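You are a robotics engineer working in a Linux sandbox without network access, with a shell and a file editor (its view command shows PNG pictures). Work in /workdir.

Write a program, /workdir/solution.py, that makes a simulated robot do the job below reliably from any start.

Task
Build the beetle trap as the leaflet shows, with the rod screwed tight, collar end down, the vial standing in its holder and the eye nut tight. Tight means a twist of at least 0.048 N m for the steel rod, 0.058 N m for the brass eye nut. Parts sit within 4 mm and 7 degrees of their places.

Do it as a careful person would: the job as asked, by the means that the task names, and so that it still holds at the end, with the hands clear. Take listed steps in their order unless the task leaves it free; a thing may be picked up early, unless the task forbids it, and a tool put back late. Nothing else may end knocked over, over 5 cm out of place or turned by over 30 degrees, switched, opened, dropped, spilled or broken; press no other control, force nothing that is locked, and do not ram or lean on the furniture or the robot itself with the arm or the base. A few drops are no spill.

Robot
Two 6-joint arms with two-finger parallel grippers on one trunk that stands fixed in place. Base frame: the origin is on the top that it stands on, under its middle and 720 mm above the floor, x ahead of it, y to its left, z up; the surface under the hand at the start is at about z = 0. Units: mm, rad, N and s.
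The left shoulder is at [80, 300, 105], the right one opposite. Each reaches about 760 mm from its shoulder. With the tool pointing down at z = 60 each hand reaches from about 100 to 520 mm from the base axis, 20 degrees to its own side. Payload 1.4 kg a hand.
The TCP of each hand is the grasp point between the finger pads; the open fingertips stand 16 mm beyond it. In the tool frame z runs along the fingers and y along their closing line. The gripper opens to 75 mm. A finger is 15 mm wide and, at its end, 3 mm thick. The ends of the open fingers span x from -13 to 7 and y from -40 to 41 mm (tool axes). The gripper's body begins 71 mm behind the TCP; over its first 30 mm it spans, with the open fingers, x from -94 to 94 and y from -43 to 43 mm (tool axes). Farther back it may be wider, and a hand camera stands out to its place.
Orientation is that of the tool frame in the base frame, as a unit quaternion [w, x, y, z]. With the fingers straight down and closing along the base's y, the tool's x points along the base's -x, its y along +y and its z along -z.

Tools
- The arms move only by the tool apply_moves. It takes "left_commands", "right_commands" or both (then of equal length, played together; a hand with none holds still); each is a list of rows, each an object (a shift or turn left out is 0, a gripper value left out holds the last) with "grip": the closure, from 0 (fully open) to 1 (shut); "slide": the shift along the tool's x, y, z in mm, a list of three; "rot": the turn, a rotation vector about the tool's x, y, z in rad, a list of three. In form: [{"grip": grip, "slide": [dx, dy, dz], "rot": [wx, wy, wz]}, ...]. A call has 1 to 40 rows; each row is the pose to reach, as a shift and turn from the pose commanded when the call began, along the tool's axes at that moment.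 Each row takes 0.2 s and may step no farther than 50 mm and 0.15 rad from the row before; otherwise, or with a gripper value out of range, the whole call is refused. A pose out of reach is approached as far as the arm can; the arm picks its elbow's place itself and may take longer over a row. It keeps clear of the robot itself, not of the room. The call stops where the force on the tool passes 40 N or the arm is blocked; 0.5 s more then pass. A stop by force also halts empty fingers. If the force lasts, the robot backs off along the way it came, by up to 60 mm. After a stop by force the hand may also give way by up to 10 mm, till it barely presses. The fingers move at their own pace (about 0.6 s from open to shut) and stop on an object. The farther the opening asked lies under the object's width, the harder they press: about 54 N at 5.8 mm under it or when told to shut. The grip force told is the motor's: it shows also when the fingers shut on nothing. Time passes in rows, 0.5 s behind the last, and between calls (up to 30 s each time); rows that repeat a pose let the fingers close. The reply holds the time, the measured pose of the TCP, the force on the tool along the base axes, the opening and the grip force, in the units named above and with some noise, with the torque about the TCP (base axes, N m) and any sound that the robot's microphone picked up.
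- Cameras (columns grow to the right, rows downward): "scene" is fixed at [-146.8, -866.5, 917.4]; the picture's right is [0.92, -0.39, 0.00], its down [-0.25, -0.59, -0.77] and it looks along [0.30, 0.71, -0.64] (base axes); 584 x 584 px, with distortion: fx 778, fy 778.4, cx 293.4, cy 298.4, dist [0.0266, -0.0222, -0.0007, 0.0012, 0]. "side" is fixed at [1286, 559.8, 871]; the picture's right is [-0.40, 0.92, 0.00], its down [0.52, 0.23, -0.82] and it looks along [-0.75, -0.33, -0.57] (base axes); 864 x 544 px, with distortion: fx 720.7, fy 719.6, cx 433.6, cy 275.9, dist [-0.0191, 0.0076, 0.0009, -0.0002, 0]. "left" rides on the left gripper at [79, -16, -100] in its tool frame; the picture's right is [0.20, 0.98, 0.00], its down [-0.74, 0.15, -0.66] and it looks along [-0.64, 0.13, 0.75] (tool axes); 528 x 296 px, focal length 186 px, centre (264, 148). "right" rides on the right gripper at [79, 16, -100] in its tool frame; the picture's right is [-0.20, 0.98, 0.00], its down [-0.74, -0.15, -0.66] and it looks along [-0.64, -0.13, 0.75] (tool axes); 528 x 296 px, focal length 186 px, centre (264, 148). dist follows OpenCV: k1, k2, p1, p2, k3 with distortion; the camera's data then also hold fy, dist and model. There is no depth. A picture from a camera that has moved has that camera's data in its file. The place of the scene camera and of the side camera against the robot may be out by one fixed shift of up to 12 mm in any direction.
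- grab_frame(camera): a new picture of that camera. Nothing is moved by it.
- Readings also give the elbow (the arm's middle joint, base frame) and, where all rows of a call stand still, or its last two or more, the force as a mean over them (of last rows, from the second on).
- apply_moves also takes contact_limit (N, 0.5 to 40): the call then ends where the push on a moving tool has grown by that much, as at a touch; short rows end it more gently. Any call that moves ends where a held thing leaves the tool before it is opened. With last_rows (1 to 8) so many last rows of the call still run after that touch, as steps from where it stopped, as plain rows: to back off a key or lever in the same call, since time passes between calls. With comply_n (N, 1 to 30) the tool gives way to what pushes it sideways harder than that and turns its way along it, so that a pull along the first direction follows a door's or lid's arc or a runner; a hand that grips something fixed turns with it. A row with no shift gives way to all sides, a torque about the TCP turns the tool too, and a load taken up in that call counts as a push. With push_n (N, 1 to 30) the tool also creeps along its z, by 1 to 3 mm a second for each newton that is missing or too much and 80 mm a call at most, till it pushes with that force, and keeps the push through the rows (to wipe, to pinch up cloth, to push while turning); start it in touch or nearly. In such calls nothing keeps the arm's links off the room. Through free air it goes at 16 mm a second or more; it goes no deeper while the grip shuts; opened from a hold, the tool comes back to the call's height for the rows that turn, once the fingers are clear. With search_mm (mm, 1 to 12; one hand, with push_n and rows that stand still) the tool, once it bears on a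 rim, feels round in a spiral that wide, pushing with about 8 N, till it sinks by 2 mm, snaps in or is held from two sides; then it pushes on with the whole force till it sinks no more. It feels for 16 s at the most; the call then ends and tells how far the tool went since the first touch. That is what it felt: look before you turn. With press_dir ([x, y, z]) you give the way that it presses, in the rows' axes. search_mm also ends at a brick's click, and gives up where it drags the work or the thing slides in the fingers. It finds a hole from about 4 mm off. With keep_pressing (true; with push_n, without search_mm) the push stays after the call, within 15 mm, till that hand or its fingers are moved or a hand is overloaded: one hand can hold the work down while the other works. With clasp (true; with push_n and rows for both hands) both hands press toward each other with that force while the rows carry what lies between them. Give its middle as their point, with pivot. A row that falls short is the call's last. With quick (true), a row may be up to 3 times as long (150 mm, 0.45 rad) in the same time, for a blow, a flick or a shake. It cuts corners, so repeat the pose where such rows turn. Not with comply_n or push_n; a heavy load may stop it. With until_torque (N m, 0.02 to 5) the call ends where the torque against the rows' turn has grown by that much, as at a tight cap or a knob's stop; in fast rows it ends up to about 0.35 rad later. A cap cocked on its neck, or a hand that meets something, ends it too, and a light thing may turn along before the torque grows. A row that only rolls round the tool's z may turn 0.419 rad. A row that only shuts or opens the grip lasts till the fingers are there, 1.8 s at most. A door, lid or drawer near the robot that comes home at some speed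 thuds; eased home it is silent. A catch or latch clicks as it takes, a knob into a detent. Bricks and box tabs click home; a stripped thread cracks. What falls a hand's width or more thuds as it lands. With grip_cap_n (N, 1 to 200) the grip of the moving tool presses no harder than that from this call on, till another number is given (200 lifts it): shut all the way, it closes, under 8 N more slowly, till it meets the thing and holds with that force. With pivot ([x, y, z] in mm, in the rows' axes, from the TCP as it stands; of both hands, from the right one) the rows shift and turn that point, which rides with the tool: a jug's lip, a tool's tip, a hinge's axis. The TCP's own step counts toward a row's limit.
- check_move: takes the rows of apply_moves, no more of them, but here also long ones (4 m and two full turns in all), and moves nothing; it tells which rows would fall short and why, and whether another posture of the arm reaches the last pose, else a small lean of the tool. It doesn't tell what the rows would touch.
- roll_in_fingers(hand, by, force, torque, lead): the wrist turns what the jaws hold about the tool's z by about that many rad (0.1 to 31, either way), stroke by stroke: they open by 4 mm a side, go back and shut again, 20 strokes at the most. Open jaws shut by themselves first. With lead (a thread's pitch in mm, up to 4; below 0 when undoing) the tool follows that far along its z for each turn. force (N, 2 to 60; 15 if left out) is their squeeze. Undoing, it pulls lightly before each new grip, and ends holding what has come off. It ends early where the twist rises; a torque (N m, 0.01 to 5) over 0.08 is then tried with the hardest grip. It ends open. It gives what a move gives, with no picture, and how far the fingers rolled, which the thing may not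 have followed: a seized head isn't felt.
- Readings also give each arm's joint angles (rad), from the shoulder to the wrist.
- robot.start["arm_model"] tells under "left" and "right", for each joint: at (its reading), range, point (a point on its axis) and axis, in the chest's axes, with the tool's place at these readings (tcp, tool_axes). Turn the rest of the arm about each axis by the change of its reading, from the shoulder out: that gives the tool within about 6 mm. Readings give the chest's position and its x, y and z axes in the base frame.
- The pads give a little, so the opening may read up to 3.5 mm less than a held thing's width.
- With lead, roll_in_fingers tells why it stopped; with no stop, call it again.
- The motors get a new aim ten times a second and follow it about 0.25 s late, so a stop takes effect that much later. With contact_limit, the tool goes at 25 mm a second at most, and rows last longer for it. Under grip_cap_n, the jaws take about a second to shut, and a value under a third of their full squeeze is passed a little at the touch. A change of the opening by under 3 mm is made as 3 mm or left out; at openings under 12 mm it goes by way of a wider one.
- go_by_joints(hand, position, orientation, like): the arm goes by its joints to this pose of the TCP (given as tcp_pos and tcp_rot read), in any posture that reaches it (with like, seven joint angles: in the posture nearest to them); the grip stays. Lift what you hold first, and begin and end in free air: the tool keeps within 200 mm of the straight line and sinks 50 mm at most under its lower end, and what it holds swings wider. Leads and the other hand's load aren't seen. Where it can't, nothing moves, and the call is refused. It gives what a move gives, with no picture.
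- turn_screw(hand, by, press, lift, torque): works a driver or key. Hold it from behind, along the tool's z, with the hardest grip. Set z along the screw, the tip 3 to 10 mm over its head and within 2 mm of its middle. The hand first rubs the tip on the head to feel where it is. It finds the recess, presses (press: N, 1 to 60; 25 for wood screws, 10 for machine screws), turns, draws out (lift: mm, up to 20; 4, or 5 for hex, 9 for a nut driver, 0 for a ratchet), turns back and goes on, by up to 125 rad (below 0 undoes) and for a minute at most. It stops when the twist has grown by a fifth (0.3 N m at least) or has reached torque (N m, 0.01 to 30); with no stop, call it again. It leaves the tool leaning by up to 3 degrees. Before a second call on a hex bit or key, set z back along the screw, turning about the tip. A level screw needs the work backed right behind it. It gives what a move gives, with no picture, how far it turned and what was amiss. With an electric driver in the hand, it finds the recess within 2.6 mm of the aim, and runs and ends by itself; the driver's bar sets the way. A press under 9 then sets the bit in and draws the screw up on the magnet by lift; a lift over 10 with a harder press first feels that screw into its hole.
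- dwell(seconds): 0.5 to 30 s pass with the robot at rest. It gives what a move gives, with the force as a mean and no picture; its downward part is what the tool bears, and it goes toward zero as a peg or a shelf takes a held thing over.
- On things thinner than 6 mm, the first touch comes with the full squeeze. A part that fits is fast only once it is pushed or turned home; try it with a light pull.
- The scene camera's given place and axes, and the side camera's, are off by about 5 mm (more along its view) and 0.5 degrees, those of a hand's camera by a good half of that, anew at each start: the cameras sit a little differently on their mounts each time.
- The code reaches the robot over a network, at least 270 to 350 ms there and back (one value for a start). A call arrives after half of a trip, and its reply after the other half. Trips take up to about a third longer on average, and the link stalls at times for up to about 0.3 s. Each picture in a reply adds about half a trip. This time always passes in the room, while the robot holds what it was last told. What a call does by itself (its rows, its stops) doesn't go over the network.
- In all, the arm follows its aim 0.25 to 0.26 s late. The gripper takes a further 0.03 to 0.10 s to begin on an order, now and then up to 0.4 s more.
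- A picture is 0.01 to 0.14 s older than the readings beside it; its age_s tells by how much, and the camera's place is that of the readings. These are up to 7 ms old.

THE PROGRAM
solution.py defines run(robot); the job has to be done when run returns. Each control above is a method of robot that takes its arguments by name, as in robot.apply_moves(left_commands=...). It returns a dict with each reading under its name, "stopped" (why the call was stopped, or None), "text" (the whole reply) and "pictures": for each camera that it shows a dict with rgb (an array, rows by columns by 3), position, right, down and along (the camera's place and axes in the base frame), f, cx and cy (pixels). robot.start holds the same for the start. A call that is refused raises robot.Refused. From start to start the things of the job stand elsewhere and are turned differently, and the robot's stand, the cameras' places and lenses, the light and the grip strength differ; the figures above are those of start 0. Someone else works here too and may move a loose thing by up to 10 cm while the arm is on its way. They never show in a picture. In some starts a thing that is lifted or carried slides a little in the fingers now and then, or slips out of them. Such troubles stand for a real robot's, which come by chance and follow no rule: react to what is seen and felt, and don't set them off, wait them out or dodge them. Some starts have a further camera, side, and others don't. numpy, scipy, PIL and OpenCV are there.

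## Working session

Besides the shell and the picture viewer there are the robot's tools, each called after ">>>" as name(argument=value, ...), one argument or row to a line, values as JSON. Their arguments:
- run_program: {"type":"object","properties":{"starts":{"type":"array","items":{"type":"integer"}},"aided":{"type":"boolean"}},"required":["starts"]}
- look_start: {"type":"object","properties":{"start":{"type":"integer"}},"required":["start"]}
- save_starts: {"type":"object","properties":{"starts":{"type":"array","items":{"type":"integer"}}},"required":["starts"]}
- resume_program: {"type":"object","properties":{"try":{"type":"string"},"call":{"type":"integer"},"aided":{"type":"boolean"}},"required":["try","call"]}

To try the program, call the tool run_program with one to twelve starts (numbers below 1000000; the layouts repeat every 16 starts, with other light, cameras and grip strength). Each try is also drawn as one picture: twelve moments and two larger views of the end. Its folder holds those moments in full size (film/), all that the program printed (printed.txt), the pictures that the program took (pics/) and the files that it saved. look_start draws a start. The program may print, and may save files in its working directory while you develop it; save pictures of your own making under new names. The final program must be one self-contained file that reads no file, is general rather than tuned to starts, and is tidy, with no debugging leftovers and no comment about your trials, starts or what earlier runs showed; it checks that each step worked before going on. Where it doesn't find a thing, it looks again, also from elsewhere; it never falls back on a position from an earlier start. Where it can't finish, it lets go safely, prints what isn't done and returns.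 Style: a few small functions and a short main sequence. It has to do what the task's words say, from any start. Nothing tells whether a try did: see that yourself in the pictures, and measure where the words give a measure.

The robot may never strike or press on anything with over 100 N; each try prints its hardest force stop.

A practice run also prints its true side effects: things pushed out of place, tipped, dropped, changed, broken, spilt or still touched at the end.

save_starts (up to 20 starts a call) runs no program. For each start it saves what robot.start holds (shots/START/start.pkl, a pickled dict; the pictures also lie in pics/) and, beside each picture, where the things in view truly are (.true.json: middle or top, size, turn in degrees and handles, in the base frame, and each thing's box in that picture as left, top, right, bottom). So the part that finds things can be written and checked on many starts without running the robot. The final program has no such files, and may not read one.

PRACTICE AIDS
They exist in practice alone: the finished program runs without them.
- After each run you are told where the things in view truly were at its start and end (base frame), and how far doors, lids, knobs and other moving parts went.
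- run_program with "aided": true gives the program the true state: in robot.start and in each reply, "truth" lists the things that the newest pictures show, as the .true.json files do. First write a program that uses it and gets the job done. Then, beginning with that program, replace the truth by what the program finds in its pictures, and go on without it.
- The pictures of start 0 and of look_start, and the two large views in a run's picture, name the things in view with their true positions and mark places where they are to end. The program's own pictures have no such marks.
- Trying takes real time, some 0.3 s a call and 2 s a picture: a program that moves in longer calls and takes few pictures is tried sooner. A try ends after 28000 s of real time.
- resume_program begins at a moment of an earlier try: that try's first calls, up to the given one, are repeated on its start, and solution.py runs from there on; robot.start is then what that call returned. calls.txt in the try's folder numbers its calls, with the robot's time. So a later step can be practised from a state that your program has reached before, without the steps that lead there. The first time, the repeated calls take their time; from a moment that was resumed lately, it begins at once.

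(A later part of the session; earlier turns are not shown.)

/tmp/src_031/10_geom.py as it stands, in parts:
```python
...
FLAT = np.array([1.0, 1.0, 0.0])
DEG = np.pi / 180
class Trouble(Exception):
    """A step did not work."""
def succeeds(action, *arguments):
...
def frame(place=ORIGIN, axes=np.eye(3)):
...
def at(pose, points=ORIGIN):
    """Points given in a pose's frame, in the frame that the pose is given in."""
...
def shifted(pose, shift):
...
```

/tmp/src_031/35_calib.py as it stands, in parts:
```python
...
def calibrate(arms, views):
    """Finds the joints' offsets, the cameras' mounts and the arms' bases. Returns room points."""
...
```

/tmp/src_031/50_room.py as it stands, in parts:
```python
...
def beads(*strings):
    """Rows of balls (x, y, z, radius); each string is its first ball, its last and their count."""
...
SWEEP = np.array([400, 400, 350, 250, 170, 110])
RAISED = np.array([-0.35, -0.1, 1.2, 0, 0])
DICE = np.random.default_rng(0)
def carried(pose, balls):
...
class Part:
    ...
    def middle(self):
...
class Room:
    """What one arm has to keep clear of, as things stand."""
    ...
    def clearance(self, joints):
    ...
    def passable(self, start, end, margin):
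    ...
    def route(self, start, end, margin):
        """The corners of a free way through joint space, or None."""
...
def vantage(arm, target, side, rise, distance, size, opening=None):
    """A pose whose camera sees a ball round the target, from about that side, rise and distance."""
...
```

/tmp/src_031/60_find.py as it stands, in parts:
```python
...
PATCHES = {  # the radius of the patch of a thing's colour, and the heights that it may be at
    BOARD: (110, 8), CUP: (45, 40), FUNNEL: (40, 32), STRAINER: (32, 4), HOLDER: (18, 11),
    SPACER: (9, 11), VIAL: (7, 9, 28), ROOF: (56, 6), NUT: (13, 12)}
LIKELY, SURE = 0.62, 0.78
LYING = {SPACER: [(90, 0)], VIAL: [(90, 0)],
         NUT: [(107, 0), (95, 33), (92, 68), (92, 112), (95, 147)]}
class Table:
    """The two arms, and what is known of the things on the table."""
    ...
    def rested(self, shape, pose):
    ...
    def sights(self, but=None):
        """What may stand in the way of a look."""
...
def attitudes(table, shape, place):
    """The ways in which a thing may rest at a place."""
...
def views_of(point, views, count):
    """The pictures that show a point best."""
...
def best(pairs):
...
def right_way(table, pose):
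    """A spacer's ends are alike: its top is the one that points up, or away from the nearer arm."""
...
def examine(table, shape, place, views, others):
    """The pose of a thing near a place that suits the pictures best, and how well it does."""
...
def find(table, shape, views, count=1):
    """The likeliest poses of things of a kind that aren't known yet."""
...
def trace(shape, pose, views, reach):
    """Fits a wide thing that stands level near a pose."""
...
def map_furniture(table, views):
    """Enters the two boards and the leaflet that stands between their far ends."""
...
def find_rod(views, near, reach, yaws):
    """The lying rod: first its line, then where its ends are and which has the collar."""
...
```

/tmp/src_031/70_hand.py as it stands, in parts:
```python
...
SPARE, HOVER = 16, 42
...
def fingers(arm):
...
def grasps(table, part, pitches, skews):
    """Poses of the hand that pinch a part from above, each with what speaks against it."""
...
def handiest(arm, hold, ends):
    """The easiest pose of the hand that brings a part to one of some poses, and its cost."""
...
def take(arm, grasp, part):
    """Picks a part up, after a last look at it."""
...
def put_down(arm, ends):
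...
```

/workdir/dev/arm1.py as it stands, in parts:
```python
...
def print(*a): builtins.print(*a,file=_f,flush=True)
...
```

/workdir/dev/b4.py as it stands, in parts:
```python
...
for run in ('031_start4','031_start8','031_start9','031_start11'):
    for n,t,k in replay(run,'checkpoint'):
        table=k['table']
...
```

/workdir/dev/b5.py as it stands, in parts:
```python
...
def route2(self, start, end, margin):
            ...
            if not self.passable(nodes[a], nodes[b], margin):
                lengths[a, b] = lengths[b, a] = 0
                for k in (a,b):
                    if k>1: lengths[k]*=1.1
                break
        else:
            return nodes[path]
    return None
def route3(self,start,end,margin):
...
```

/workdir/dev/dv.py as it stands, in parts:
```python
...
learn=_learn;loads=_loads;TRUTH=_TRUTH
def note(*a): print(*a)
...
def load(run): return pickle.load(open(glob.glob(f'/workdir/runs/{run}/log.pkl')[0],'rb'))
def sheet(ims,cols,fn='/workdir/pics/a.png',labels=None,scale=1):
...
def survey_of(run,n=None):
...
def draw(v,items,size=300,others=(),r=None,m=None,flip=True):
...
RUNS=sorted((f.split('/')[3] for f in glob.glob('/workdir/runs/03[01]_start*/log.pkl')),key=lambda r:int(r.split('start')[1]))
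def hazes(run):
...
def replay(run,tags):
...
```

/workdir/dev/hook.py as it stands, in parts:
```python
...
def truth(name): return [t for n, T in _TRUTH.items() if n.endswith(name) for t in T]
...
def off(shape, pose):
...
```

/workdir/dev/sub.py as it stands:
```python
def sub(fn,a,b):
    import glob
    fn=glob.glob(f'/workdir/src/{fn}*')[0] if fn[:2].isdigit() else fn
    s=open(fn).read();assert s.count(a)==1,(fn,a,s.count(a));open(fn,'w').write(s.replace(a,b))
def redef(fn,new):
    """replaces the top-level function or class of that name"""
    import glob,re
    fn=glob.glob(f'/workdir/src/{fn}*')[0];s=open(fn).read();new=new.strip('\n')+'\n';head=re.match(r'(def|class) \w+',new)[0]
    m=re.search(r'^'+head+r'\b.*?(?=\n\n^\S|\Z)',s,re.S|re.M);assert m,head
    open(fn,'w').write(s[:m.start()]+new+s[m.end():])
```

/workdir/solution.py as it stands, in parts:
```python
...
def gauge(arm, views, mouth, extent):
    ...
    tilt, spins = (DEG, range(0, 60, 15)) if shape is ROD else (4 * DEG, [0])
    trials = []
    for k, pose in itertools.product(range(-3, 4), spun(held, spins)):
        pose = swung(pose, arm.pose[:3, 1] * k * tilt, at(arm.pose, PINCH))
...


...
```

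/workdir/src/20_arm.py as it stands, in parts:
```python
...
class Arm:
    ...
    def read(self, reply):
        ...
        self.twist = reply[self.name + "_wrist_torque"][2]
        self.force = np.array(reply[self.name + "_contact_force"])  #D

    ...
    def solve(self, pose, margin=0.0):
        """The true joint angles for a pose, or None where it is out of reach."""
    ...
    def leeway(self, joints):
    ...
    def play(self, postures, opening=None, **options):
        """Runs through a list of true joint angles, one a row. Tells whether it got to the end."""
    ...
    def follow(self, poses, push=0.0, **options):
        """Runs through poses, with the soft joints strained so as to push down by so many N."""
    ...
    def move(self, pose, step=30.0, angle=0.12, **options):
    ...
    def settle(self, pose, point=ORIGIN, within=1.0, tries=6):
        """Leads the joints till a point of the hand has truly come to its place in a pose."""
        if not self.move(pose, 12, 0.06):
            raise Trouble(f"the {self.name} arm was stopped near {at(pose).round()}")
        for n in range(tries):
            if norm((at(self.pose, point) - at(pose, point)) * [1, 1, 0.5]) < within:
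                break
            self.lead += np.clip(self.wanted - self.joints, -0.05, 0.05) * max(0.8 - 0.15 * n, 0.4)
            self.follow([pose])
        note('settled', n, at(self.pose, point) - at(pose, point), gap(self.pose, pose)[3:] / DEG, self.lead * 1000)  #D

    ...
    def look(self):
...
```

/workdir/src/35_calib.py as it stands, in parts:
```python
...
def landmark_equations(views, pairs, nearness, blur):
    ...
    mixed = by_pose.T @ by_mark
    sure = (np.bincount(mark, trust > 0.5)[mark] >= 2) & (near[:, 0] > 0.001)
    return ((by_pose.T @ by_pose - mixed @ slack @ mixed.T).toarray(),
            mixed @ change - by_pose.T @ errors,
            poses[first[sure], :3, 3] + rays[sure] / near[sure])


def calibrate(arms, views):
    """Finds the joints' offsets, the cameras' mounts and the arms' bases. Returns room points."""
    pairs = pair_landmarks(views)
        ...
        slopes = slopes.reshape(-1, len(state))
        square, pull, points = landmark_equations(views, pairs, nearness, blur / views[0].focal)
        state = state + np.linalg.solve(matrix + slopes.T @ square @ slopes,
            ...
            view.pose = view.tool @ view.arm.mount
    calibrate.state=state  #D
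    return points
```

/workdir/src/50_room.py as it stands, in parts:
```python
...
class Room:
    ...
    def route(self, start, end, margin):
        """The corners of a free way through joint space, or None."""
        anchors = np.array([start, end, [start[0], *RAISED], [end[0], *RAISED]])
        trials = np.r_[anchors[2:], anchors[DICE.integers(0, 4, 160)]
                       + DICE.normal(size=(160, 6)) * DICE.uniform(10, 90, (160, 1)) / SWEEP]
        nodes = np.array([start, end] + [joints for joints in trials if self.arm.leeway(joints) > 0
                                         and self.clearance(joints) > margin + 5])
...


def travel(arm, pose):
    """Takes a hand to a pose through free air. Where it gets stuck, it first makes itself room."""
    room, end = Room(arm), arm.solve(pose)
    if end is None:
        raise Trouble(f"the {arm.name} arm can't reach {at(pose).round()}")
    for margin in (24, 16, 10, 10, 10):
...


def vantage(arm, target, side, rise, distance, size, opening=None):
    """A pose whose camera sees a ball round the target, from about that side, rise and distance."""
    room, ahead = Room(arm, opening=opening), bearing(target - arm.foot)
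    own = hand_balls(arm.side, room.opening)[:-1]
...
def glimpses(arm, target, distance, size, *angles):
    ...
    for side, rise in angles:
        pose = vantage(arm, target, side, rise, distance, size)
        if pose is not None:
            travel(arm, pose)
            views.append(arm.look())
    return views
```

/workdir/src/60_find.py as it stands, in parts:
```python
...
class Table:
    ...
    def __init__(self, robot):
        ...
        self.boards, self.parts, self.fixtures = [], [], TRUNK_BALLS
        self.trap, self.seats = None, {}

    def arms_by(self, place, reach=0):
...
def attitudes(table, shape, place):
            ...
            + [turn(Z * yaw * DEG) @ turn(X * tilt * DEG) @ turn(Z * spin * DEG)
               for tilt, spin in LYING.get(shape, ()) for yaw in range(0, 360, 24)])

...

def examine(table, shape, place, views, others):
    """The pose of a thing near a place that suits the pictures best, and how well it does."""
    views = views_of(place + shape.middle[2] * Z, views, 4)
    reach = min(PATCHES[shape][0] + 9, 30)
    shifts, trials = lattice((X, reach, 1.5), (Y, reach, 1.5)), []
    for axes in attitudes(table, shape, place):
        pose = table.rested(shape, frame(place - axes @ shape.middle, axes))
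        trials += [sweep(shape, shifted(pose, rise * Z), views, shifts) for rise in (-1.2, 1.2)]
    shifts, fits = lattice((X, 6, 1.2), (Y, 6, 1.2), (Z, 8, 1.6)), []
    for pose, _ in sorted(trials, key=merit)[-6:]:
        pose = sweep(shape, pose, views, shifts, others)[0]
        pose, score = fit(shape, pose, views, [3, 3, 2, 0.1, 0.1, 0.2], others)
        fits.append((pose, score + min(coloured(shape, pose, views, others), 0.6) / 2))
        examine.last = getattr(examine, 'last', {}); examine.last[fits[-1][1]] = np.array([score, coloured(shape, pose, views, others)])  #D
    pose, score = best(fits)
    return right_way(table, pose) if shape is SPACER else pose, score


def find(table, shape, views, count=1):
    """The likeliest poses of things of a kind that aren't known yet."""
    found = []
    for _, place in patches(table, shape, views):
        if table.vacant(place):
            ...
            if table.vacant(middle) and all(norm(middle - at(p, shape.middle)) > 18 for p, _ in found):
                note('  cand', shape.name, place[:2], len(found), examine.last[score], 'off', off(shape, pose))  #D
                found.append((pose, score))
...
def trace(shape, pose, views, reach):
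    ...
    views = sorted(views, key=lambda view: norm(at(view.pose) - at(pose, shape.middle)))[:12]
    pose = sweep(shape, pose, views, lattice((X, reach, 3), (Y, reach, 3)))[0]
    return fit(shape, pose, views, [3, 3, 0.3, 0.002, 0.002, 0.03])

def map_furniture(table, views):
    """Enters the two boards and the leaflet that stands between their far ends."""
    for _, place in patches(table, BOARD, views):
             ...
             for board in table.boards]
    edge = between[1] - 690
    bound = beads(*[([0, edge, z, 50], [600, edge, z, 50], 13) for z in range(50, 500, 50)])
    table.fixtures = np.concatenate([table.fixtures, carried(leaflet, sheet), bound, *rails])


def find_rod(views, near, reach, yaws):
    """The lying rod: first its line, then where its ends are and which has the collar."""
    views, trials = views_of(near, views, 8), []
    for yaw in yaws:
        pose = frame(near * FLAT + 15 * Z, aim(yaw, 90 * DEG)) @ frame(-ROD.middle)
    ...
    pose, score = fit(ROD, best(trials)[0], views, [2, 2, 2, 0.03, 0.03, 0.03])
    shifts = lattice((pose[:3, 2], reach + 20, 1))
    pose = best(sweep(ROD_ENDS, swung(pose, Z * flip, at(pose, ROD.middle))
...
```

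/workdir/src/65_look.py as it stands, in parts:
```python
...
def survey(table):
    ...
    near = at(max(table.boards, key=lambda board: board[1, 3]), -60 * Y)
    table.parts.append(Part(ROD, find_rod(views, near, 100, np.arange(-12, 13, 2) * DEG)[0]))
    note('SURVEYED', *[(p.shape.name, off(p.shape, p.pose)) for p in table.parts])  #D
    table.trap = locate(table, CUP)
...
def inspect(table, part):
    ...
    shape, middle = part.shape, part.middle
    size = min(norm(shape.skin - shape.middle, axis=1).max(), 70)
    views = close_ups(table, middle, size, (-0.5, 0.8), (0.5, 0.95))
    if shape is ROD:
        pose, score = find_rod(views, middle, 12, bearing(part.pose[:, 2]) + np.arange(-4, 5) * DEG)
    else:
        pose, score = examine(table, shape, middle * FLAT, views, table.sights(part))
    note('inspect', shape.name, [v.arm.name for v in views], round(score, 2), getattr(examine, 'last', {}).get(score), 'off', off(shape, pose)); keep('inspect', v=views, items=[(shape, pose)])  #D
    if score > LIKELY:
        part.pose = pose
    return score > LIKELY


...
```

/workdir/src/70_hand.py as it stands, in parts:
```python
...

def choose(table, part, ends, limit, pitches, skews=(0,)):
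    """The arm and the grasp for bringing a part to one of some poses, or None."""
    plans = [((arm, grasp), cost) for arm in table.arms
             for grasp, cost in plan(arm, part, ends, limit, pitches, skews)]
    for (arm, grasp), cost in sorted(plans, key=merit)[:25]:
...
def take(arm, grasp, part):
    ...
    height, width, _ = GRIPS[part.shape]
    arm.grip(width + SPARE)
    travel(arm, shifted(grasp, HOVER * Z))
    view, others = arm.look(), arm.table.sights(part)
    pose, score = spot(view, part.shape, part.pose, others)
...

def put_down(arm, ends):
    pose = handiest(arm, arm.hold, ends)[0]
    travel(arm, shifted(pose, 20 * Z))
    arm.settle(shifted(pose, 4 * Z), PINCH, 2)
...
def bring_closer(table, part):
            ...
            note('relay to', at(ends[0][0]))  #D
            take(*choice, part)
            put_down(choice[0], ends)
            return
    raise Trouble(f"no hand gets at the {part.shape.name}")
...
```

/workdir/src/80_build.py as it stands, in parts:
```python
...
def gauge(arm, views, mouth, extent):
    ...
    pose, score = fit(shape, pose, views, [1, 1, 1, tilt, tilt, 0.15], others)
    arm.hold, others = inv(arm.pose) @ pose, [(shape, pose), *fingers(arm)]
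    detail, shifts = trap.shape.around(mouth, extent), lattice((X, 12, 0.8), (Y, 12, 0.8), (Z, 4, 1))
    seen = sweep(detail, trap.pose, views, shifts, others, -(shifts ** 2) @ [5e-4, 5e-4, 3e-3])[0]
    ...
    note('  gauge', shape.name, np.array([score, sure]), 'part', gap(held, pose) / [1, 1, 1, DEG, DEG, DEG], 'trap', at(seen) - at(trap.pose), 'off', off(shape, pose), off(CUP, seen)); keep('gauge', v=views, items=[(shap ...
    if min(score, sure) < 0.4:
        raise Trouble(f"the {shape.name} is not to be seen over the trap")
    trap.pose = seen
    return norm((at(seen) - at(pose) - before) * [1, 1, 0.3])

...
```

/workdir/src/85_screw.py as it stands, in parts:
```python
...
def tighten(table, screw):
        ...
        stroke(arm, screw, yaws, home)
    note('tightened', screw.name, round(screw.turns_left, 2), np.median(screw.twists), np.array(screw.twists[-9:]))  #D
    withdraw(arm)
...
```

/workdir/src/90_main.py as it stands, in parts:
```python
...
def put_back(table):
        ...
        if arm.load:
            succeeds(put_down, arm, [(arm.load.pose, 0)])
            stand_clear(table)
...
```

```bash
cd /workdir; ./py - <<'E'
from dv import *
start,L,K=load('031_start15')
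f=[i for i,(n,k,d) in enumerate(L) if d.get('stopped')][0]
for i in range(f-6,f+6):
    n,k,d=L[i];print(i+1,n,len(k.get('right_commands',[])),d.get('right_tcp_pos'),d.get('right_contact_force'),str(d.get('stopped'))[:100])
import re
E=[]
for run in RUNS:
    for l in open(f'runs/{run}/out.txt'):
        if '] settled' in l:
            B=[[float(x) for x in re.findall(r'-?\d+\.?\d*',b)] for b in re.findall(r'\[([^\[\]]*)\]',l)]
            E.append((run,B[0][0],norm(B[1]),B[3]))
for e in E:
    if e[2]>3.5:print(e)
print(np.percentile([e[3] for e in E if e[0]!='031_start15'],[0,1,50,99,100],axis=0))
for run in RUNS:
    F=np.array([[norm(d[h+'_contact_force']) for h in('left','right')] for n,k,d in load(run)[1] if 'left_contact_force' in d]);print(run,np.sort(F.ravel())[-4:],end=';')
E
```

```text
503 check_move 2 None None None
504 apply_moves 1 [336.1, -293.2, 322.0] [0.4, -1.4, -1.1] None
505 apply_moves 15 [321.0, -398.8, 82.8] [-0.4, 2.1, 0.6] None
506 grab_frame 0 None None None
507 apply_moves 3 [321.1, -399.1, 76.7] [2.0, -1.9, 16.5] None
508 apply_moves 1 [319.4, -397.8, 70.5] [2.1, 4.0, 27.2] None
509 apply_moves 1 [314.8, -396.7, 75.5] [-1.0, 1.4, 3.4] stopped in row 1 (right hand): the arm was blocked (hand on something outside); the commanded pose i
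510 apply_moves 1 [316.5, -398.4, 69.4] [-0.6, 11.1, 27.7] None
511 apply_moves 1 [309.2, -395.9, 74.2] [0.5, 1.2, 2.9] stopped in row 1 (right hand): the arm was blocked (hand on something outside); the commanded pose i
512 apply_moves 1 [306.5, -395.5, 74.5] [-0.7, 1.8, 1.0] stopped in row 1 (right hand): the arm was blocked (hand on something outside); the commanded pose i
513 apply_moves 1 [312.0, -398.3, 69.5] [-1.6, 6.9, 23.4] None
514 apply_moves 2 [303.0, -395.0, 73.8] [-1.2, 0.8, 2.9] stopped in row 2 (right hand): the arm was blocked (hand on something outside); the commanded pose i
('030_start0', 573.0, np.float64(3.9269835752139324), [1.48, -10.24, -5.09, -9.74, 6.62, -5.93])
('031_start4', 132.0, np.float64(3.7574060201154733), [-2.13, 1.54, -1.18, -18.03, 5.24, 15.6])
('031_start4', 259.0, np.float64(3.7458910822393117), [0.0, 0.0, 0.0, 0.0, 0.0, 0.0])
('031_start4', 267.0, np.float64(3.51904816676328), [-0.53, -5.33, -1.59, -2.07, 1.0, -1.73])
('031_start4', 295.0, np.float64(3.5821920663191693), [0.0, 0.0, 0.0, 0.0, 0.0, 0.0])
('031_start8', 479.0, np.float64(3.874777412961937), [0.0, 0.0, 0.0, 0.0, 0.0, 0.0])
('031_start11', 418.0, np.float64(3.5548558339263208), [-1.06, -0.77, -1.85, -0.7, -0.29, -1.16])
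('031_start11', 548.0, np.float64(4.584844599329403), [-1.78, -4.73, 1.87, -1.22, -1.28, -3.68])
('031_start15', 513.0, np.float64(16.10569464506266), [-4.64, 20.26, 16.35, -19.45, 7.55, -10.44])
('031_start15', 539.0, np.float64(16.871979729717552), [-4.26, 21.96, 19.23, -25.65, 14.95, -15.66])
('031_start15', 565.0, np.float64(16.032046032868045), [-5.4, 24.71, 19.12, -28.46, 9.14, -11.14])
('031_start15', 591.0, np.float64(33.67865199202605), [-2.08, 10.0, 9.37, -9.54, 3.08, -4.55])
[[-11.   -21.96 -27.27 -39.47 -14.05 -12.54]
 [ -8.06 -16.41 -13.07 -32.33 -11.48 -11.91]
 [ -1.04   0.96  -0.11   0.     0.61  -0.73]
 [  6.69  10.74  12.98  13.88  10.1   46.27]
 [ 10.79  22.35  24.25  14.61  12.58  52.38]]
030_start0 [16.04 16.15 17.06 17.51];030_start2 [13.49 14.59 15.1  16.  ];030_start3 [12.59 13.39 13.65 15.25];031_start4 [14.13 15.27 15.91 16.79];030_start5 [15.62 17.87 18.41 19.17];031_start6 [10.63 10.89 12.37 13.77];031_start7 [10.44 10.74 11.97 13.5 ];031_start8 [11.85 12.17 12.35 12.49];031_start9 [13.91 13.98 14.03 14.63];031_start10 [10.59 11.23 11.45 14.22];031_start11 [12.8  13.36 15.79 15.88];031_start12 [16.55 16.59 18.49 19.39];031_start13 [15.7  15.91 16.38 16.62];031_start14 [12.42 12.67 13.13 17.87];031_start15 [27.57 29.19 29.23 29.85];031_start18 [10.13 11.6  13.52 15.29];
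```

```bash
cd /workdir; ./py - <<'E'
from sub import *
sub('50','''        anchors = np.array([start, end, [start[0], *RAISED], [end[0], *RAISED]])
        trials = np.r_[anchors[2:], anchors[DICE.integers(0, 4, 160)]
                       + DICE.normal(size=(160, 6)) * DICE.uniform(10, 90, (160, 1)) / SWEEP]
''','''        anchors = np.array([start, end, *[[yaw, *RAISED] for yaw in (start[0], end[0], 0)]])
        trials = (DICE.dirichlet([0.3] * len(anchors), 160) @ anchors
                  + DICE.normal(size=(160, 6)) * DICE.uniform(10, 90, (160, 1)) / SWEEP)
''')
sub('50','''                    lengths[a, b] = lengths[b, a] = 0
''','''                    lengths[a, b] = lengths[b, a] = 0
                    lengths[[k for k in (a, b) if k > 1]] *= 1.1
''')
redef('50','''
def travel(arm, pose):
    if not gets_to(arm, pose):
        raise Trouble(f"the {arm.name} arm finds no way to {at(pose).round()}")
''')
sub('50','def travel(arm, pose):','''def make_room(room):
    """Moves an arm a little, to where it stands freest."""
    arm = room.arm
    arm.get_in_step()
    trials = arm.wanted + DICE.normal(size=(80, 6)) * 12 / SWEEP
    freest = max(trials, key=lambda joints: min(room.clearance(joints), 1000 * arm.leeway(joints)))
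    note('! shy', arm.name, round(room.clearance(arm.wanted)))  #D
    arm.play(arm.glide(arm.wanted, freest))


def gets_to(arm, pose):
    """Takes a hand to a pose through free air. Tells whether it has got there."""
    room, end = Room(arm), arm.solve(pose)
    if end is None:
        return False
    for margin in (24, 20, 15, 10, 10):
        arm.get_in_step()
        corners = [arm.wanted, end]
        if not room.passable(*corners, margin):
            corners = room.route(*corners, margin)
            note('route', margin, len(corners))  #D
        postures = [joints for leg in zip(corners, corners[1:]) for joints in arm.glide(*leg)]
        if postures and arm.play(postures):
            return True
        if postures or room.clearance(arm.wanted) < margin:
            make_room(room)
    return False


def travel(arm, pose):''')
sub('50','''                return nodes[path]
        return None''','''                return nodes[path]
        return []''')
sub('50','"""The corners of a free way through joint space, or None."""','"""The corners of a free way through joint space, if one is found."""')
sub('50','''        pose = vantage(arm, target, side, rise, distance, size)
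        if pose is not None:
            travel(arm, pose)
            views.append(arm.look())
''','''        poses = (vantage(arm, target, side, rise, distance, size) for _ in range(2))
        if any(pose is not None and gets_to(arm, pose) for pose in poses):
            views.append(arm.look())
''')
sub('50','def vantage(arm, target, side, rise, distance, size, opening=None):','def vantage(arm, target, side, rise, distance, size):')
sub('50','Room(arm, opening=opening), bearing','Room(arm), bearing')
sub('20','''        self.force = np.array(reply[self.name + "_contact_force"])  #D''','''        self.force = np.array(reply[self.name + "_contact_force"])''')
sub('20','''        if not self.move(pose, 12, 0.06):
            raise Trouble(f"the {self.name} arm was stopped near {at(pose).round()}")
        for n in range(tries):
            if norm((at(self.pose, point) - at(pose, point)) * [1, 1, 0.5]) < within:
                break
            self.lead += np.clip(self.wanted - self.joints, -0.05, 0.05) * max(0.8 - 0.15 * n, 0.4)
            self.follow([pose])
''','''        free = self.move(pose, 12, 0.06)
        for n in range(tries + 1):
            miss = at(self.pose, point) - at(pose, point)
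            if not free or (norm(miss) > 10 and norm(self.force) > 12):
                raise Trouble(f"the {self.name} arm met something near {at(pose).round()}")
            if n == tries or norm(miss * [1, 1, 0.5]) < within:
                break
            self.lead += np.clip(self.wanted - self.joints, -0.05, 0.05) * max(0.8 - 0.15 * n, 0.4)
            free = self.follow([pose])
''')
sub('60','''        self.trap, self.seats = None, {}
''','''        self.trap, self.seats, self.grasps = None, {}, []
''')
sub('60','''    edge = between[1] - 690
    bound = beads(*[([0, edge, z, 50], [600, edge, z, 50], 13) for z in range(50, 500, 50)])
    table.fixtures = np.concatenate([table.fixtures, carried(leaflet, sheet), bound, *rails])
''','''    next_table = beads(([-590, -595, 30, 42], [190, -595, 30, 42], 27),
                       *[([-520, -670, z, 55], [80, -670, z, 55], 13) for z in range(50, 500, 50)])
    table.fixtures = np.concatenate([table.fixtures, carried(leaflet, sheet), *rails,
                                     carried(frame(between), next_table)])
''')
sub('60','"""Enters the two boards and the leaflet that stands between their far ends."""','"""Enters the two boards, the leaflet behind them and the higher table on their right."""')
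sub('60','''    pose = sweep(shape, pose, views, lattice((X, reach, 3), (Y, reach, 3)))[0]
''','''    for reach, step in ((reach, 2.5), (8, 0.8)):
        pose = sweep(shape, pose, views, lattice((X, reach, step), (Y, reach, step)))[0]
''')
sub('60','''        fits.append((pose, score + min(coloured(shape, pose, views, others), 0.6) / 2))
        examine.last = getattr(examine, 'last', {}); examine.last[fits[-1][1]] = np.array([score, coloured(shape, pose, views, others)])  #D
    pose, score = best(fits)
''','''        fits.append((pose, score + coloured(shape, pose, views, others) / 2))
    pose, score = best(fits)
    c = coloured(shape, pose, views, others); examine.last = np.array([score - c / 2, c])  #D
    score -= max(coloured(shape, pose, views, others) - 0.6, 0) / 2  # colour alone proves nothing
''')
sub('60',"examine.last[score]","examine.last")
sub('65',"getattr(examine, 'last', {}).get(score)","getattr(examine, 'last', 0)")
sub('60','''    views, trials = views_of(near, views, 8), []
    for yaw in yaws:''','''    trials = []
    for yaw in yaws:''')
sub('60','lattice((pose[:3, 2], reach + 20, 1))','lattice((pose[:3, 2], max(reach + 20, 70), 1))')
sub('65','''    table.parts.append(Part(ROD, find_rod(views, near, 100, np.arange(-12, 13, 2) * DEG)[0]))
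''','''    pose, _ = find_rod(views_of(near, views, 8), near, 100, np.arange(-12, 13, 2) * DEG)
    table.parts.append(Part(ROD, pose))
''')
sub('65','''    size = min(norm(shape.skin - shape.middle, axis=1).max(), 70)
    views = close_ups(table, middle, size, (-0.5, 0.8), (0.5, 0.95))
    if shape is ROD:
        pose, score''','''    if shape is ROD:
        views = (close_ups(table, at(part.pose, 200 * Z), 60, (0, 1.0))
                 + close_ups(table, at(part.pose, 20 * Z), 60, (-0.5, 0.9), (0.5, 1.0)))
        pose, score''')
sub('65','''    else:
        pose, score = examine(''','''    else:
        size = min(norm(shape.skin - shape.middle, axis=1).max(), 70)
        views = close_ups(table, middle, size, (-0.5, 0.8), (0.5, 0.95))
        pose, score = examine(''')
sub('70','''    plans = [((arm, grasp), cost) for arm in table.arms
''','''    plans = [((arm, grasp), cost + staleness(table, grasp)) for arm in table.arms
''')
sub('70','def choose(','''def staleness(table, grasp):
    """How much a grasp is like those that have been tried before."""
    return sum(2 * np.exp(-norm((grasp - old) / [0.8, 0.8, 0.8, 30]) ** 2) for old in table.grasps)


def choose(''')
sub('70','''    arm.grip(width + SPARE)
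    travel(arm, shifted(grasp, HOVER * Z))
''','''    arm.table.grasps.append(grasp)
    arm.grip(width + SPARE)
    travel(arm, shifted(grasp, HOVER * Z))
''')
sub('70','''def put_down(arm, ends):
    pose = handiest(arm, arm.hold, ends)[0]
''','''def put_down(arm, pose):
''')
sub('70','''            take(*choice, part)
            put_down(choice[0], ends)
''','''            arm, grasp = choice
            take(arm, grasp, part)
            put_down(arm, handiest(arm, arm.hold, ends)[0])
''')
sub('90','succeeds(put_down, arm, [(arm.load.pose, 0)])','succeeds(put_down, arm, table.grasps[-1])')
sub('80','''    arm.hold, others = inv(arm.pose) @ pose, [(shape, pose), *fingers(arm)]
''','''    others = [(shape, pose), *fingers(arm)]
''')
sub('80','''    if min(score, sure) < 0.4:''','''    if min(score, sure) < 0.35:''')
sub('80','''    trap.pose = seen
    return norm''','''    arm.hold, trap.pose = inv(arm.pose) @ pose, seen
    return norm''')
# calibration returns no points
sub('35','''    sure = (np.bincount(mark, trust > 0.5)[mark] >= 2) & (near[:, 0] > 0.001)
''','')
sub('35','''            mixed @ change - by_pose.T @ errors,
            poses[first[sure], :3, 3] + rays[sure] / near[sure])''','''            mixed @ change - by_pose.T @ errors)''')
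sub('35',' Returns room points.','')
sub('35','square, pull, points =','square, pull =')
sub('35','''    calibrate.state=state  #D
    return points
''','')
E
cat > dev/b3.py <<'E'
"""survey replays"""
import dv
from dv import *
C=[]
dv.note=lambda *a:C.append(a)
for run in (RUNS[int(sys.argv[1])::2] if sys.argv[1] in '01' else sys.argv[1:]):
    arms,V=survey_of(run,28);t0=time.time();TRUTH.clear();T={};C.clear()
    for v in V:
        v.haze=hazes(run)[v.side]
        for t in v.truth:T[t['name'],tuple(t['centre'])]=t
    calibrate(arms,V)
    learn({'truth':list(T.values())});table=Table(arms[0].robot);map_furniture(table,V);bs=[round(c[3],2) for c in C if c[0]=='board'];C.clear()
    for k,n in KIT.items(): table.parts+=[Part(k,p) for p in find(table,k,V,n)]
    near=at(max(table.boards,key=lambda b:b[1,3]))-Y*60
    p,sc=find_rod(views_of(near,V,8),near,100,np.arange(-12,13,2)*DEG)
    out=[]
    for c in C:
        e=norm([float(x) for x in c[6].split()[0].split(',')]);a,b=map(float,c[6].split('t')[1].split('/'));sc2=c[4][0]+min(c[4][1],.6)/2
        if (e<15 and (e>5 or abs(a-b)>8 or sc2<.76)) or (e>=15 and sc2>.6): out.append(f'{c[1]} {c[3]} {c[4]} {c[6]}')
    print(run,np.array(bs),len(table.parts),'rod',round(sc,2),off(ROD,p),p[0,2]>0,round(time.time()-t0),*out,sep=' | ',flush=True)
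E
./py dev/b3.py 0 > /tmp/o0 2>&1 & ./py dev/b3.py 1 > /tmp/o1 2>&1; wait; cat /tmp/o0 /tmp/o1
```

```text
030_start0 | [0.67 0.77] | 12 | rod | 1.21 | 1.3,-0.8,1.0 t90/90 | True | 45 | eye nut 0 [0.35 0.12] 13.2,-6.0,3.6 t98/107 | eye nut 1 [0.44 0.43] -321.8,253.1,12.1 t2/107
030_start3 | [0.71 0.71] | 12 | rod | 1.24 | 1.0,0.2,-1.5 t90/90 | True | 28 | spacer 2 [0.66 0.4 ] -0.5,-5.3,-1.4 t1/0
030_start5 | [0.75 0.73] | 12 | rod | 1.26 | 1.9,0.9,-0.9 t90/90 | True | 29
031_start7 | [0.68 0.66] | 12 | rod | 1.25 | 2.5,0.3,-1.4 t90/90 | True | 31 | spacer 2 [0.78 0.87] 3.6,-3.0,-3.7 t3/0
031_start9 | [0.78 0.7 ] | 12 | rod | 1.33 | 2.2,1.4,-0.7 t91/90 | True | 28 | spacer 2 [0.7  0.24] 6.9,-1.2,-3.3 t0/0
031_start11 | [0.75 0.68] | 12 | rod | 1.29 | 2.1,0.0,-1.3 t90/90 | True | 28
031_start13 | [0.76 0.8 ] | 12 | rod | 1.2 | 1.5,0.7,-0.2 t90/90 | True | 29
031_start15 | [0.72 0.73] | 12 | rod | 1.16 | 1.2,-0.3,0.7 t91/90 | True | 26
030_start2 | [0.77 0.71] | 12 | rod | 1.44 | -0.1,-1.1,-0.4 t90/90 | True | 27 | funnel 0 [0.66 0.91] -2.7,-3.3,3.8 t1/0
031_start4 | [0.65 0.73] | 12 | rod | 1.23 | 0.5,-1.5,-1.1 t90/90 | True | 29
031_start6 | [0.74 0.7 ] | 12 | rod | 1.16 | 1.9,0.6,-0.6 t90/90 | True | 25
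031_start8 | [0.74 0.73] | 12 | rod | 1.29 | 1.5,-0.0,-0.5 t90/90 | True | 26
031_start10 | [0.77 0.6 ] | 12 | rod | 1.14 | 1.7,-1.1,0.7 t90/90 | True | 30
031_start12 | [0.72 0.73] | 12 | rod | 1.24 | 2.0,-0.3,-0.2 t90/90 | True | 28
031_start14 | [0.75 0.73] | 12 | rod | 1.21 | 2.1,-0.0,-1.4 t90/90 | True | 30 | spacer 0 [0.74 0.66] 2.2,-4.1,-4.0 t3/0
031_start18 | [0.74 0.66] | 12 | rod | 1.23 | -24.1,0.3,-1.8 t90/90 | True | 29 | spacer 0 [0.81 0.7 ] 1.9,-3.0,-3.9 t3/0
```

```bash
cd /workdir; grep -h "cand eye\|inspect eye" runs/030_start0/out.txt; cat > dev/b6.py <<'E'
from dv import *
R={}
for run in RUNS[int(sys.argv[1])::2]:
    for n,t,k in replay(run,'checkpoint,inspect,trap,take'):
        if t=='checkpoint':table=k['table'];continue
        sh,p=k['items'][0];m=at(p,sh.middle)
        if not k['v']:continue
        if t=='trap':
            c=truth('cup')[0]
            if c['tilt']>3:continue
            q,s=trace(sh,shifted(p,np.array([7.,-5,0])),k['v'],111);R.setdefault('trap',[]).append((s,0,norm((at(q)-c['centre'])[:2]),run,n));continue
        oth=[(a,b) for a,b in table.sights() if not(a is sh and norm(at(b,a.middle)-m)<110)]
        if t=='take':
            q,s=spot(k['v'][0],sh,p,oth);c=coloured(sh,q,k['v'],oth)
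        elif sh is ROD:continue
        else: q,s=examine(table,sh,m*FLAT,k['v'],oth);c=examine.last[1]
        R.setdefault((t,sh.name),[]).append((s,c,min(norm(at(q,sh.middle)-x['centre']) for x in truth(sh.name)),run,n))
pickle.dump(R,open(f'/tmp/b6_{sys.argv[1]}.pkl','wb'))
E
./py dev/b6.py 0 & ./py dev/b6.py 1; wait; ./py - <<'E'
from dv import *
A,B=[pickle.load(open(f'/tmp/b6_{i}.pkl','rb')) for i in (0,1)]
for k in sorted(A,key=str):
    L=A[k]+B[k];r=np.array([x[:3] for x in L]);g=r[r[:,2]<8]
    print(k,len(g),'score',np.percentile(g[:,0],[0,50]),'col',np.percentile(g[:,1],[0,50]),'err',np.percentile(g[:,2],[50,100]),[(np.round(x[:3],2).tolist(),x[3][4:],x[4]) for x in L if x[2]>=8][:6])
E
```

```text
[58]   cand eye nut [ 234. -441.] 0 [0.28 0.24] off -305.2,-309.8,-1.9 t93/107
[58]   cand eye nut [ 552. -141.] 1 [0.68 0.54] off 2.6,-2.9,-0.6 t106/107
[535] inspect eye nut ['right', 'right'] 0.79 [0.49 0.78] off -1.0,-0.2,-1.1 t108/107
[555] inspect eye nut ['right', 'right'] 0.78 [0.48 0.79] off 0.6,0.8,-0.8 t107/107
('inspect', 'cup') 16 score [0.77 0.81] col [0.76 0.84] err [1.81 3.79] [([0.35, 0.38, 92.96], 'start6', 63), ([0.24, 0.22, 111.72], 'start18', 63)]
('inspect', 'eye nut') 17 score [0.63 0.8 ] col [0.7  0.78] err [2.9  4.88] []
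('inspect', 'funnel') 37 score [0.85 0.92] col [0.92 0.95] err [2.49 5.61] [([0.08, 0.01, 87.55], 'start0', 248)]
('inspect', 'holder') 17 score [0.78 0.94] col [0.64 0.85] err [2.   5.06] []
('inspect', 'roof') 11 score [1.09 1.15] col [0.54 0.94] err [1.13 2.75] []
('inspect', 'spacer') 39 score [0.88 1.06] col [0.53 0.87] err [2.31 4.15] [([0.61, 0.45, 17.67], 'start5', 241)]
('inspect', 'strainer') 12 score [0.76 0.93] col [0.87 0.93] err [3.22 5.48] []
('inspect', 'vial') 12 score [0.92 0.96] col [0.57 0.67] err [1.59 3.63] []
('take', 'eye nut') 13 score [0.43 0.65] col [0.68 0.78] err [2.61 4.85] []
('take', 'funnel') 37 score [0.55 0.65] col [0.68 0.77] err [1.96 3.91] []
('take', 'holder') 16 score [0.48 0.65] col [0.63 0.79] err [2.22 5.73] [([0.5, 0.44, 24.12], 'start14', 515)]
('take', 'rod') 15 score [0.52 0.6 ] col [1. 1.] err [2.57 4.82] [([0.57, 1.0, 135.63], 'start7', 153), ([0.56, 1.0, 137.16], 'start7', 168), ([0.54, 1.0, 135.47], 'start7', 183), ([0.62, 1.0, 54.47], 'start18', 82)]
('take', 'roof') 11 score [0.74 0.77] col [0.3  0.69] err [1.42 3.45] []
('take', 'spacer') 38 score [0.6  0.81] col [0.49 0.87] err [3.91 7.15] [([0.08, 0.0, 54.92], 'start5', 230)]
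('take', 'strainer') 12 score [0.6  0.68] col [0.79 0.92] err [4.82 6.23] []
('take', 'vial') 12 score [0.65 0.69] col [0.57 0.67] err [2.02 4.48] []
trap 34 score [0.48 0.56] col [0. 0.] err [1.68 4.05] []
```

```bash
cd /workdir; ./py - <<'E'
from sub import *
sub('60','for tilt, spin in LYING.get(shape, ()) for yaw in range(0, 360, 24)])','for tilt, spin in LYING.get(shape, ()) for yaw in range(0, 360, 15)])')
redef('60','''
def examine(table, shape, place, views, others):
    """The pose of a thing near a place that suits the pictures best, and how well it does."""
    def with_colour(pose, score):
        return pose, score + coloured(shape, pose, views, others) / 2

    views = views_of(place + shape.middle[2] * Z, views, 4)
    reach = min(PATCHES[shape][0] + 9, 30)
    shifts, trials = lattice((X, reach, 1.5), (Y, reach, 1.5)), []
    for axes in attitudes(table, shape, place):
        pose = table.rested(shape, frame(place - axes @ shape.middle, axes))
        trials += [sweep(shape, shifted(pose, rise * Z), views, shifts) for rise in (-1.2, 1.2)]
    trials = [with_colour(*trial) for trial in sorted(trials, key=merit)[-30:]]
    shifts, fits = lattice((X, 6, 1.2), (Y, 6, 1.2), (Z, 8, 1.6)), []
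    for pose, _ in sorted(trials, key=merit)[-8:]:
        pose = sweep(shape, pose, views, shifts, others)[0]
        fits.append(with_colour(*fit(shape, pose, views, [3, 3, 2, 0.1, 0.1, 0.2], others)))
    pose, score = best(fits)
    c = coloured(shape, pose, views, others); examine.last = np.array([score - c / 2, c])  #D
    score -= max(coloured(shape, pose, views, others) - 0.6, 0) / 2  # colour alone proves nothing
    return right_way(table, pose) if shape is SPACER else pose, score
''')
E
cat > dev/b7.py <<'E'
from dv import *
I=[];lab=[]
for run in RUNS:
    for n,t,k in replay(run,'checkpoint,inspect'):
        if t=='checkpoint':table=k['table'];continue
        sh,p=k['items'][0];m=at(p,sh.middle)
        if sh is not NUT:continue
        oth=[(a,b) for a,b in table.sights() if not(a is sh and norm(at(b,a.middle)-m)<110)]
        t0=time.time();q,s=examine(table,sh,m*FLAT,k['v'],oth)
        print(run,n,examine.last,off(sh,q),round(time.time()-t0))
        if examine.last[0]<.5:
            for v in k['v']:I+=[draw(v,[(sh,q)],260)];lab+=[run[4:]+f' {n}']
sheet(I,6,labels=lab)
E
./py dev/b3.py 030_start0 & ./py dev/b7.py; wait
```

```text
030_start0 | [0.67 0.77] | 12 | rod | 1.21 | 1.3,-0.8,1.0 t90/90 | True | 30
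030_start0 535 [0.61 0.8 ] 0.6,-0.8,-2.6 t109/107 4
030_start0 555 [0.52 0.79] 0.1,-0.3,-0.7 t107/107 4
030_start2 527 [0.57 0.78] 2.2,-1.1,-0.3 t106/107 4
030_start3 526 [0.57 0.79] -0.0,-2.5,1.7 t105/107 4
030_start3 548 [0.5  0.78] -3.5,-1.5,0.2 t90/90 4
030_start3 556 [0.52 0.8 ] -2.2,-0.9,0.0 t91/90 4
030_start3 564 [0.54 0.78] -2.1,-1.7,-0.4 t90/90 4
030_start3 576 [0.46 0.8 ] -4.1,-1.5,-0.6 t92/90 4
030_start3 584 [0.63 0.8 ] -2.5,-1.8,-0.7 t90/90 3
031_start4 567 [0.64 0.76] 0.8,-1.5,-3.0 t107/107 3
030_start5 633 [0.58 0.82] -0.1,-2.4,-1.8 t89/90 3
031_start8 575 [0.54 0.81] 1.1,-0.0,0.2 t106/107 4
031_start9 571 [0.66 0.77] 0.6,-0.3,1.3 t107/107 4
031_start11 611 [0.5  0.74] 0.6,-4.8,-2.6 t106/107 4
031_start12 584 [0.56 0.84] 1.3,2.3,0.7 t106/107 4
031_start13 579 [0.51 0.81] 1.2,-1.6,0.3 t105/107 4
031_start14 667 [0.5  0.69] 1.2,0.7,-1.8 t108/107 4
```

View /workdir/pics/a.png

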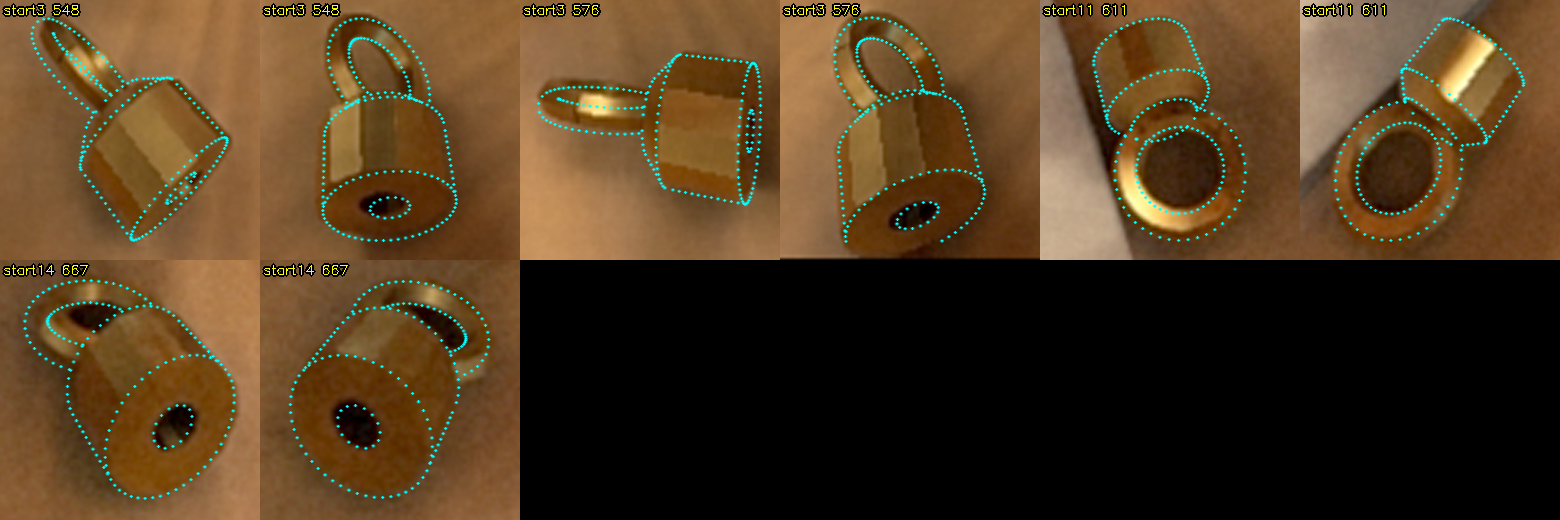

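```bash
cd /workdir; ./py - <<'E'
from sub import *
sub('65','''    if score > LIKELY:
        part.pose = pose
    return score > LIKELY
''','''    if score < (0.9 if shape is ROD else 0.67):
        return False
    part.pose = pose
    return True
''')
E
./py - <<'E'
from dv import *
import re
for run in ('031_start4','031_start8','031_start9','031_start11','031_start12','031_start13','031_start14'):
    print('##',run);o=[]
    for l in open(f'runs/{run}/out.txt'):
        if 'stroke' in l and 'TROUBLE' not in l:w=l.split();s=(w[2],w[-1])
        elif 'spy' in l and l.count('[(')==3:
            c,r,n=[eval(x)[0] for x in re.findall(r'\[\(.*?\)\]',l)];o.append((s,c,r,n))
        elif 'tightened' in l and o:
            nut='nut' in l
            print(' nut' if nut else ' rod',' | '.join(f"{s[0]} {s[1]} c{c[1]:.0f} rel{((n if nut else r)[1]-c[1])%360:.0f} t{c[2]:.0f}" for s,c,r,n in o[-7:]),'walk',round(norm(np.subtract(o[0][1][0],o[-1][1][0]))),'rodrel',[round((r[1]-c[1])%360) for s,c,r,n in (o[0],o[-1])]);o=[]
E
```

```text
## 031_start4
 rod 0.34 0.11 c115 rel161 t0 | 0.26 0.11 c117 rel126 t0 | 0.17 0.08 c115 rel93 t2 | 0.08 0.08 c112 rel68 t0 | -0.01 0.24 c104 rel51 t0 | -0.1 0.19 c90 rel51 t2 walk 7 rodrel [161, 51]
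 nut 0.17 0.11 c84 rel1 t0 | 0.08 0.09 c84 rel326 t0 | -0.01 0.01 c84 rel300 t0 | -0.09 0.15 c84 rel267 t0 | -0.18 0.18 c80 rel239 t0 | -0.27 0.32 c70 rel239 t0 | -0.36 0.25 c69 rel238 t0 walk 4 rodrel [51, 51]
## 031_start8
 rod 0.34 0.1 c-16 rel272 t0 | 0.26 0.12 c-16 rel238 t0 | 0.17 0.06 c-16 rel203 t0 | 0.08 0.2 c-17 rel177 t0 | -0.01 0.14 c-22 rel162 t0 | -0.1 0.18 c-25 rel162 t0 | -0.19 0.21 c-28 rel162 t0 walk 1 rodrel [272, 162]
 nut 0.26 0.12 c-75 rel84 t0 | 0.17 0.1 c-75 rel50 t0 | 0.08 0.11 c-75 rel15 t0 | -0.01 0.38 c-75 rel353 t0 | -0.09 0.4 c-107 rel353 t0 walk 1 rodrel [168, 162]
## 031_start9
 rod 0.08 0.26 c-94 rel274 t0 | -0.01 0.14 c-105 rel274 t0 | -0.1 0.09 c-111 rel274 t0 | -0.19 0.19 c-117 rel274 t0 | -0.28 0.23 c-125 rel274 t0 | -0.37 0.18 c-130 rel274 t0 | -0.46 0.21 c-133 rel275 t0 walk 9 rodrel [345, 275]
 nut 0.26 0.18 c161 rel203 t1 | 0.17 0.08 c161 rel170 t1 | 0.08 0.07 c161 rel136 t1 | -0.01 0.21 c156 rel117 t0 | -0.09 0.38 c126 rel117 t0 | -0.18 0.41 c93 rel116 t0 walk 8 rodrel [276, 274]
## 031_start11
 rod 0.34 0.12 c90 rel188 t0 | 0.26 0.17 c89 rel154 t0 | 0.17 0.24 c80 rel138 t0 | 0.08 0.18 c75 rel137 t0 | -0.01 0.24 c63 rel137 t0 walk 8 rodrel [188, 137]
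 nut 0.26 0.13 c23 rel15 t0 | 0.17 0.22 c23 rel342 t0 | 0.08 0.1 c23 rel307 t1 | -0.01 0.44 c25 rel290 t0 walk 2 rodrel [138, 137]
## 031_start12
 rod 0.34 0.0 c141 rel139 t0 | 0.26 0.14 c142 rel102 t0 | 0.17 0.16 c133 rel78 t0 | 0.08 0.26 c130 rel70 t0 | -0.01 0.25 c119 rel69 t0 walk 11 rodrel [139, 69]
 nut 0.26 0.07 c91 rel305 t0 | 0.17 0.21 c90 rel271 t0 | 0.08 0.11 c90 rel237 t0 | -0.01 0.37 c90 rel223 t0 walk 1 rodrel [69, 69]
## 031_start13
 rod 0.34 0.11 c95 rel178 t0 | 0.26 0.12 c94 rel145 t0 | 0.17 -0.05 c91 rel113 t0 | 0.08 0.27 c87 rel97 t0 | -0.01 0.26 c79 rel98 t0 | -0.1 0.16 c65 rel97 t1 | -0.19 0.28 c55 rel97 t0 walk 5 rodrel [178, 97]
 nut -0.01 0.35 c29 rel273 t0 | -0.09 0.16 c25 rel272 t0 | -0.18 0.03 c11 rel273 t0 | -0.27 0.13 c3 rel273 t0 | -0.36 0.32 c-8 rel273 t0 | -0.45 0.15 c-34 rel273 t0 | -0.54 0.46 c-61 rel273 t0 walk 7 rodrel [97, 97]
## 031_start14
 rod 0.34 0.16 c113 rel157 t0 | 0.26 0.17 c113 rel122 t0 | 0.17 0.12 c110 rel91 t0 | 0.08 0.21 c109 rel74 t0 | -0.01 0.23 c108 rel74 t0 | -0.1 0.17 c98 rel74 t0 | -0.19 0.19 c97 rel74 t0 walk 7 rodrel [157, 74]
 nut 0.26 0.13 c55 rel320 t0 | 0.17 0.11 c55 rel286 t0 | 0.08 0.15 c55 rel252 t0 | -0.01 0.27 c55 rel237 t0 | -0.09 0.21 c52 rel236 t0 | -0.18 0.24 c41 rel236 t0 walk 5 rodrel [74, 74]
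```

```bash
cd /workdir; PAT=4 ./mk -; du -sh runs; df -h /workdir | tail -1
```

```text
4.4G	runs
/dev/vda        252G  6.0G   76G   8% /
```

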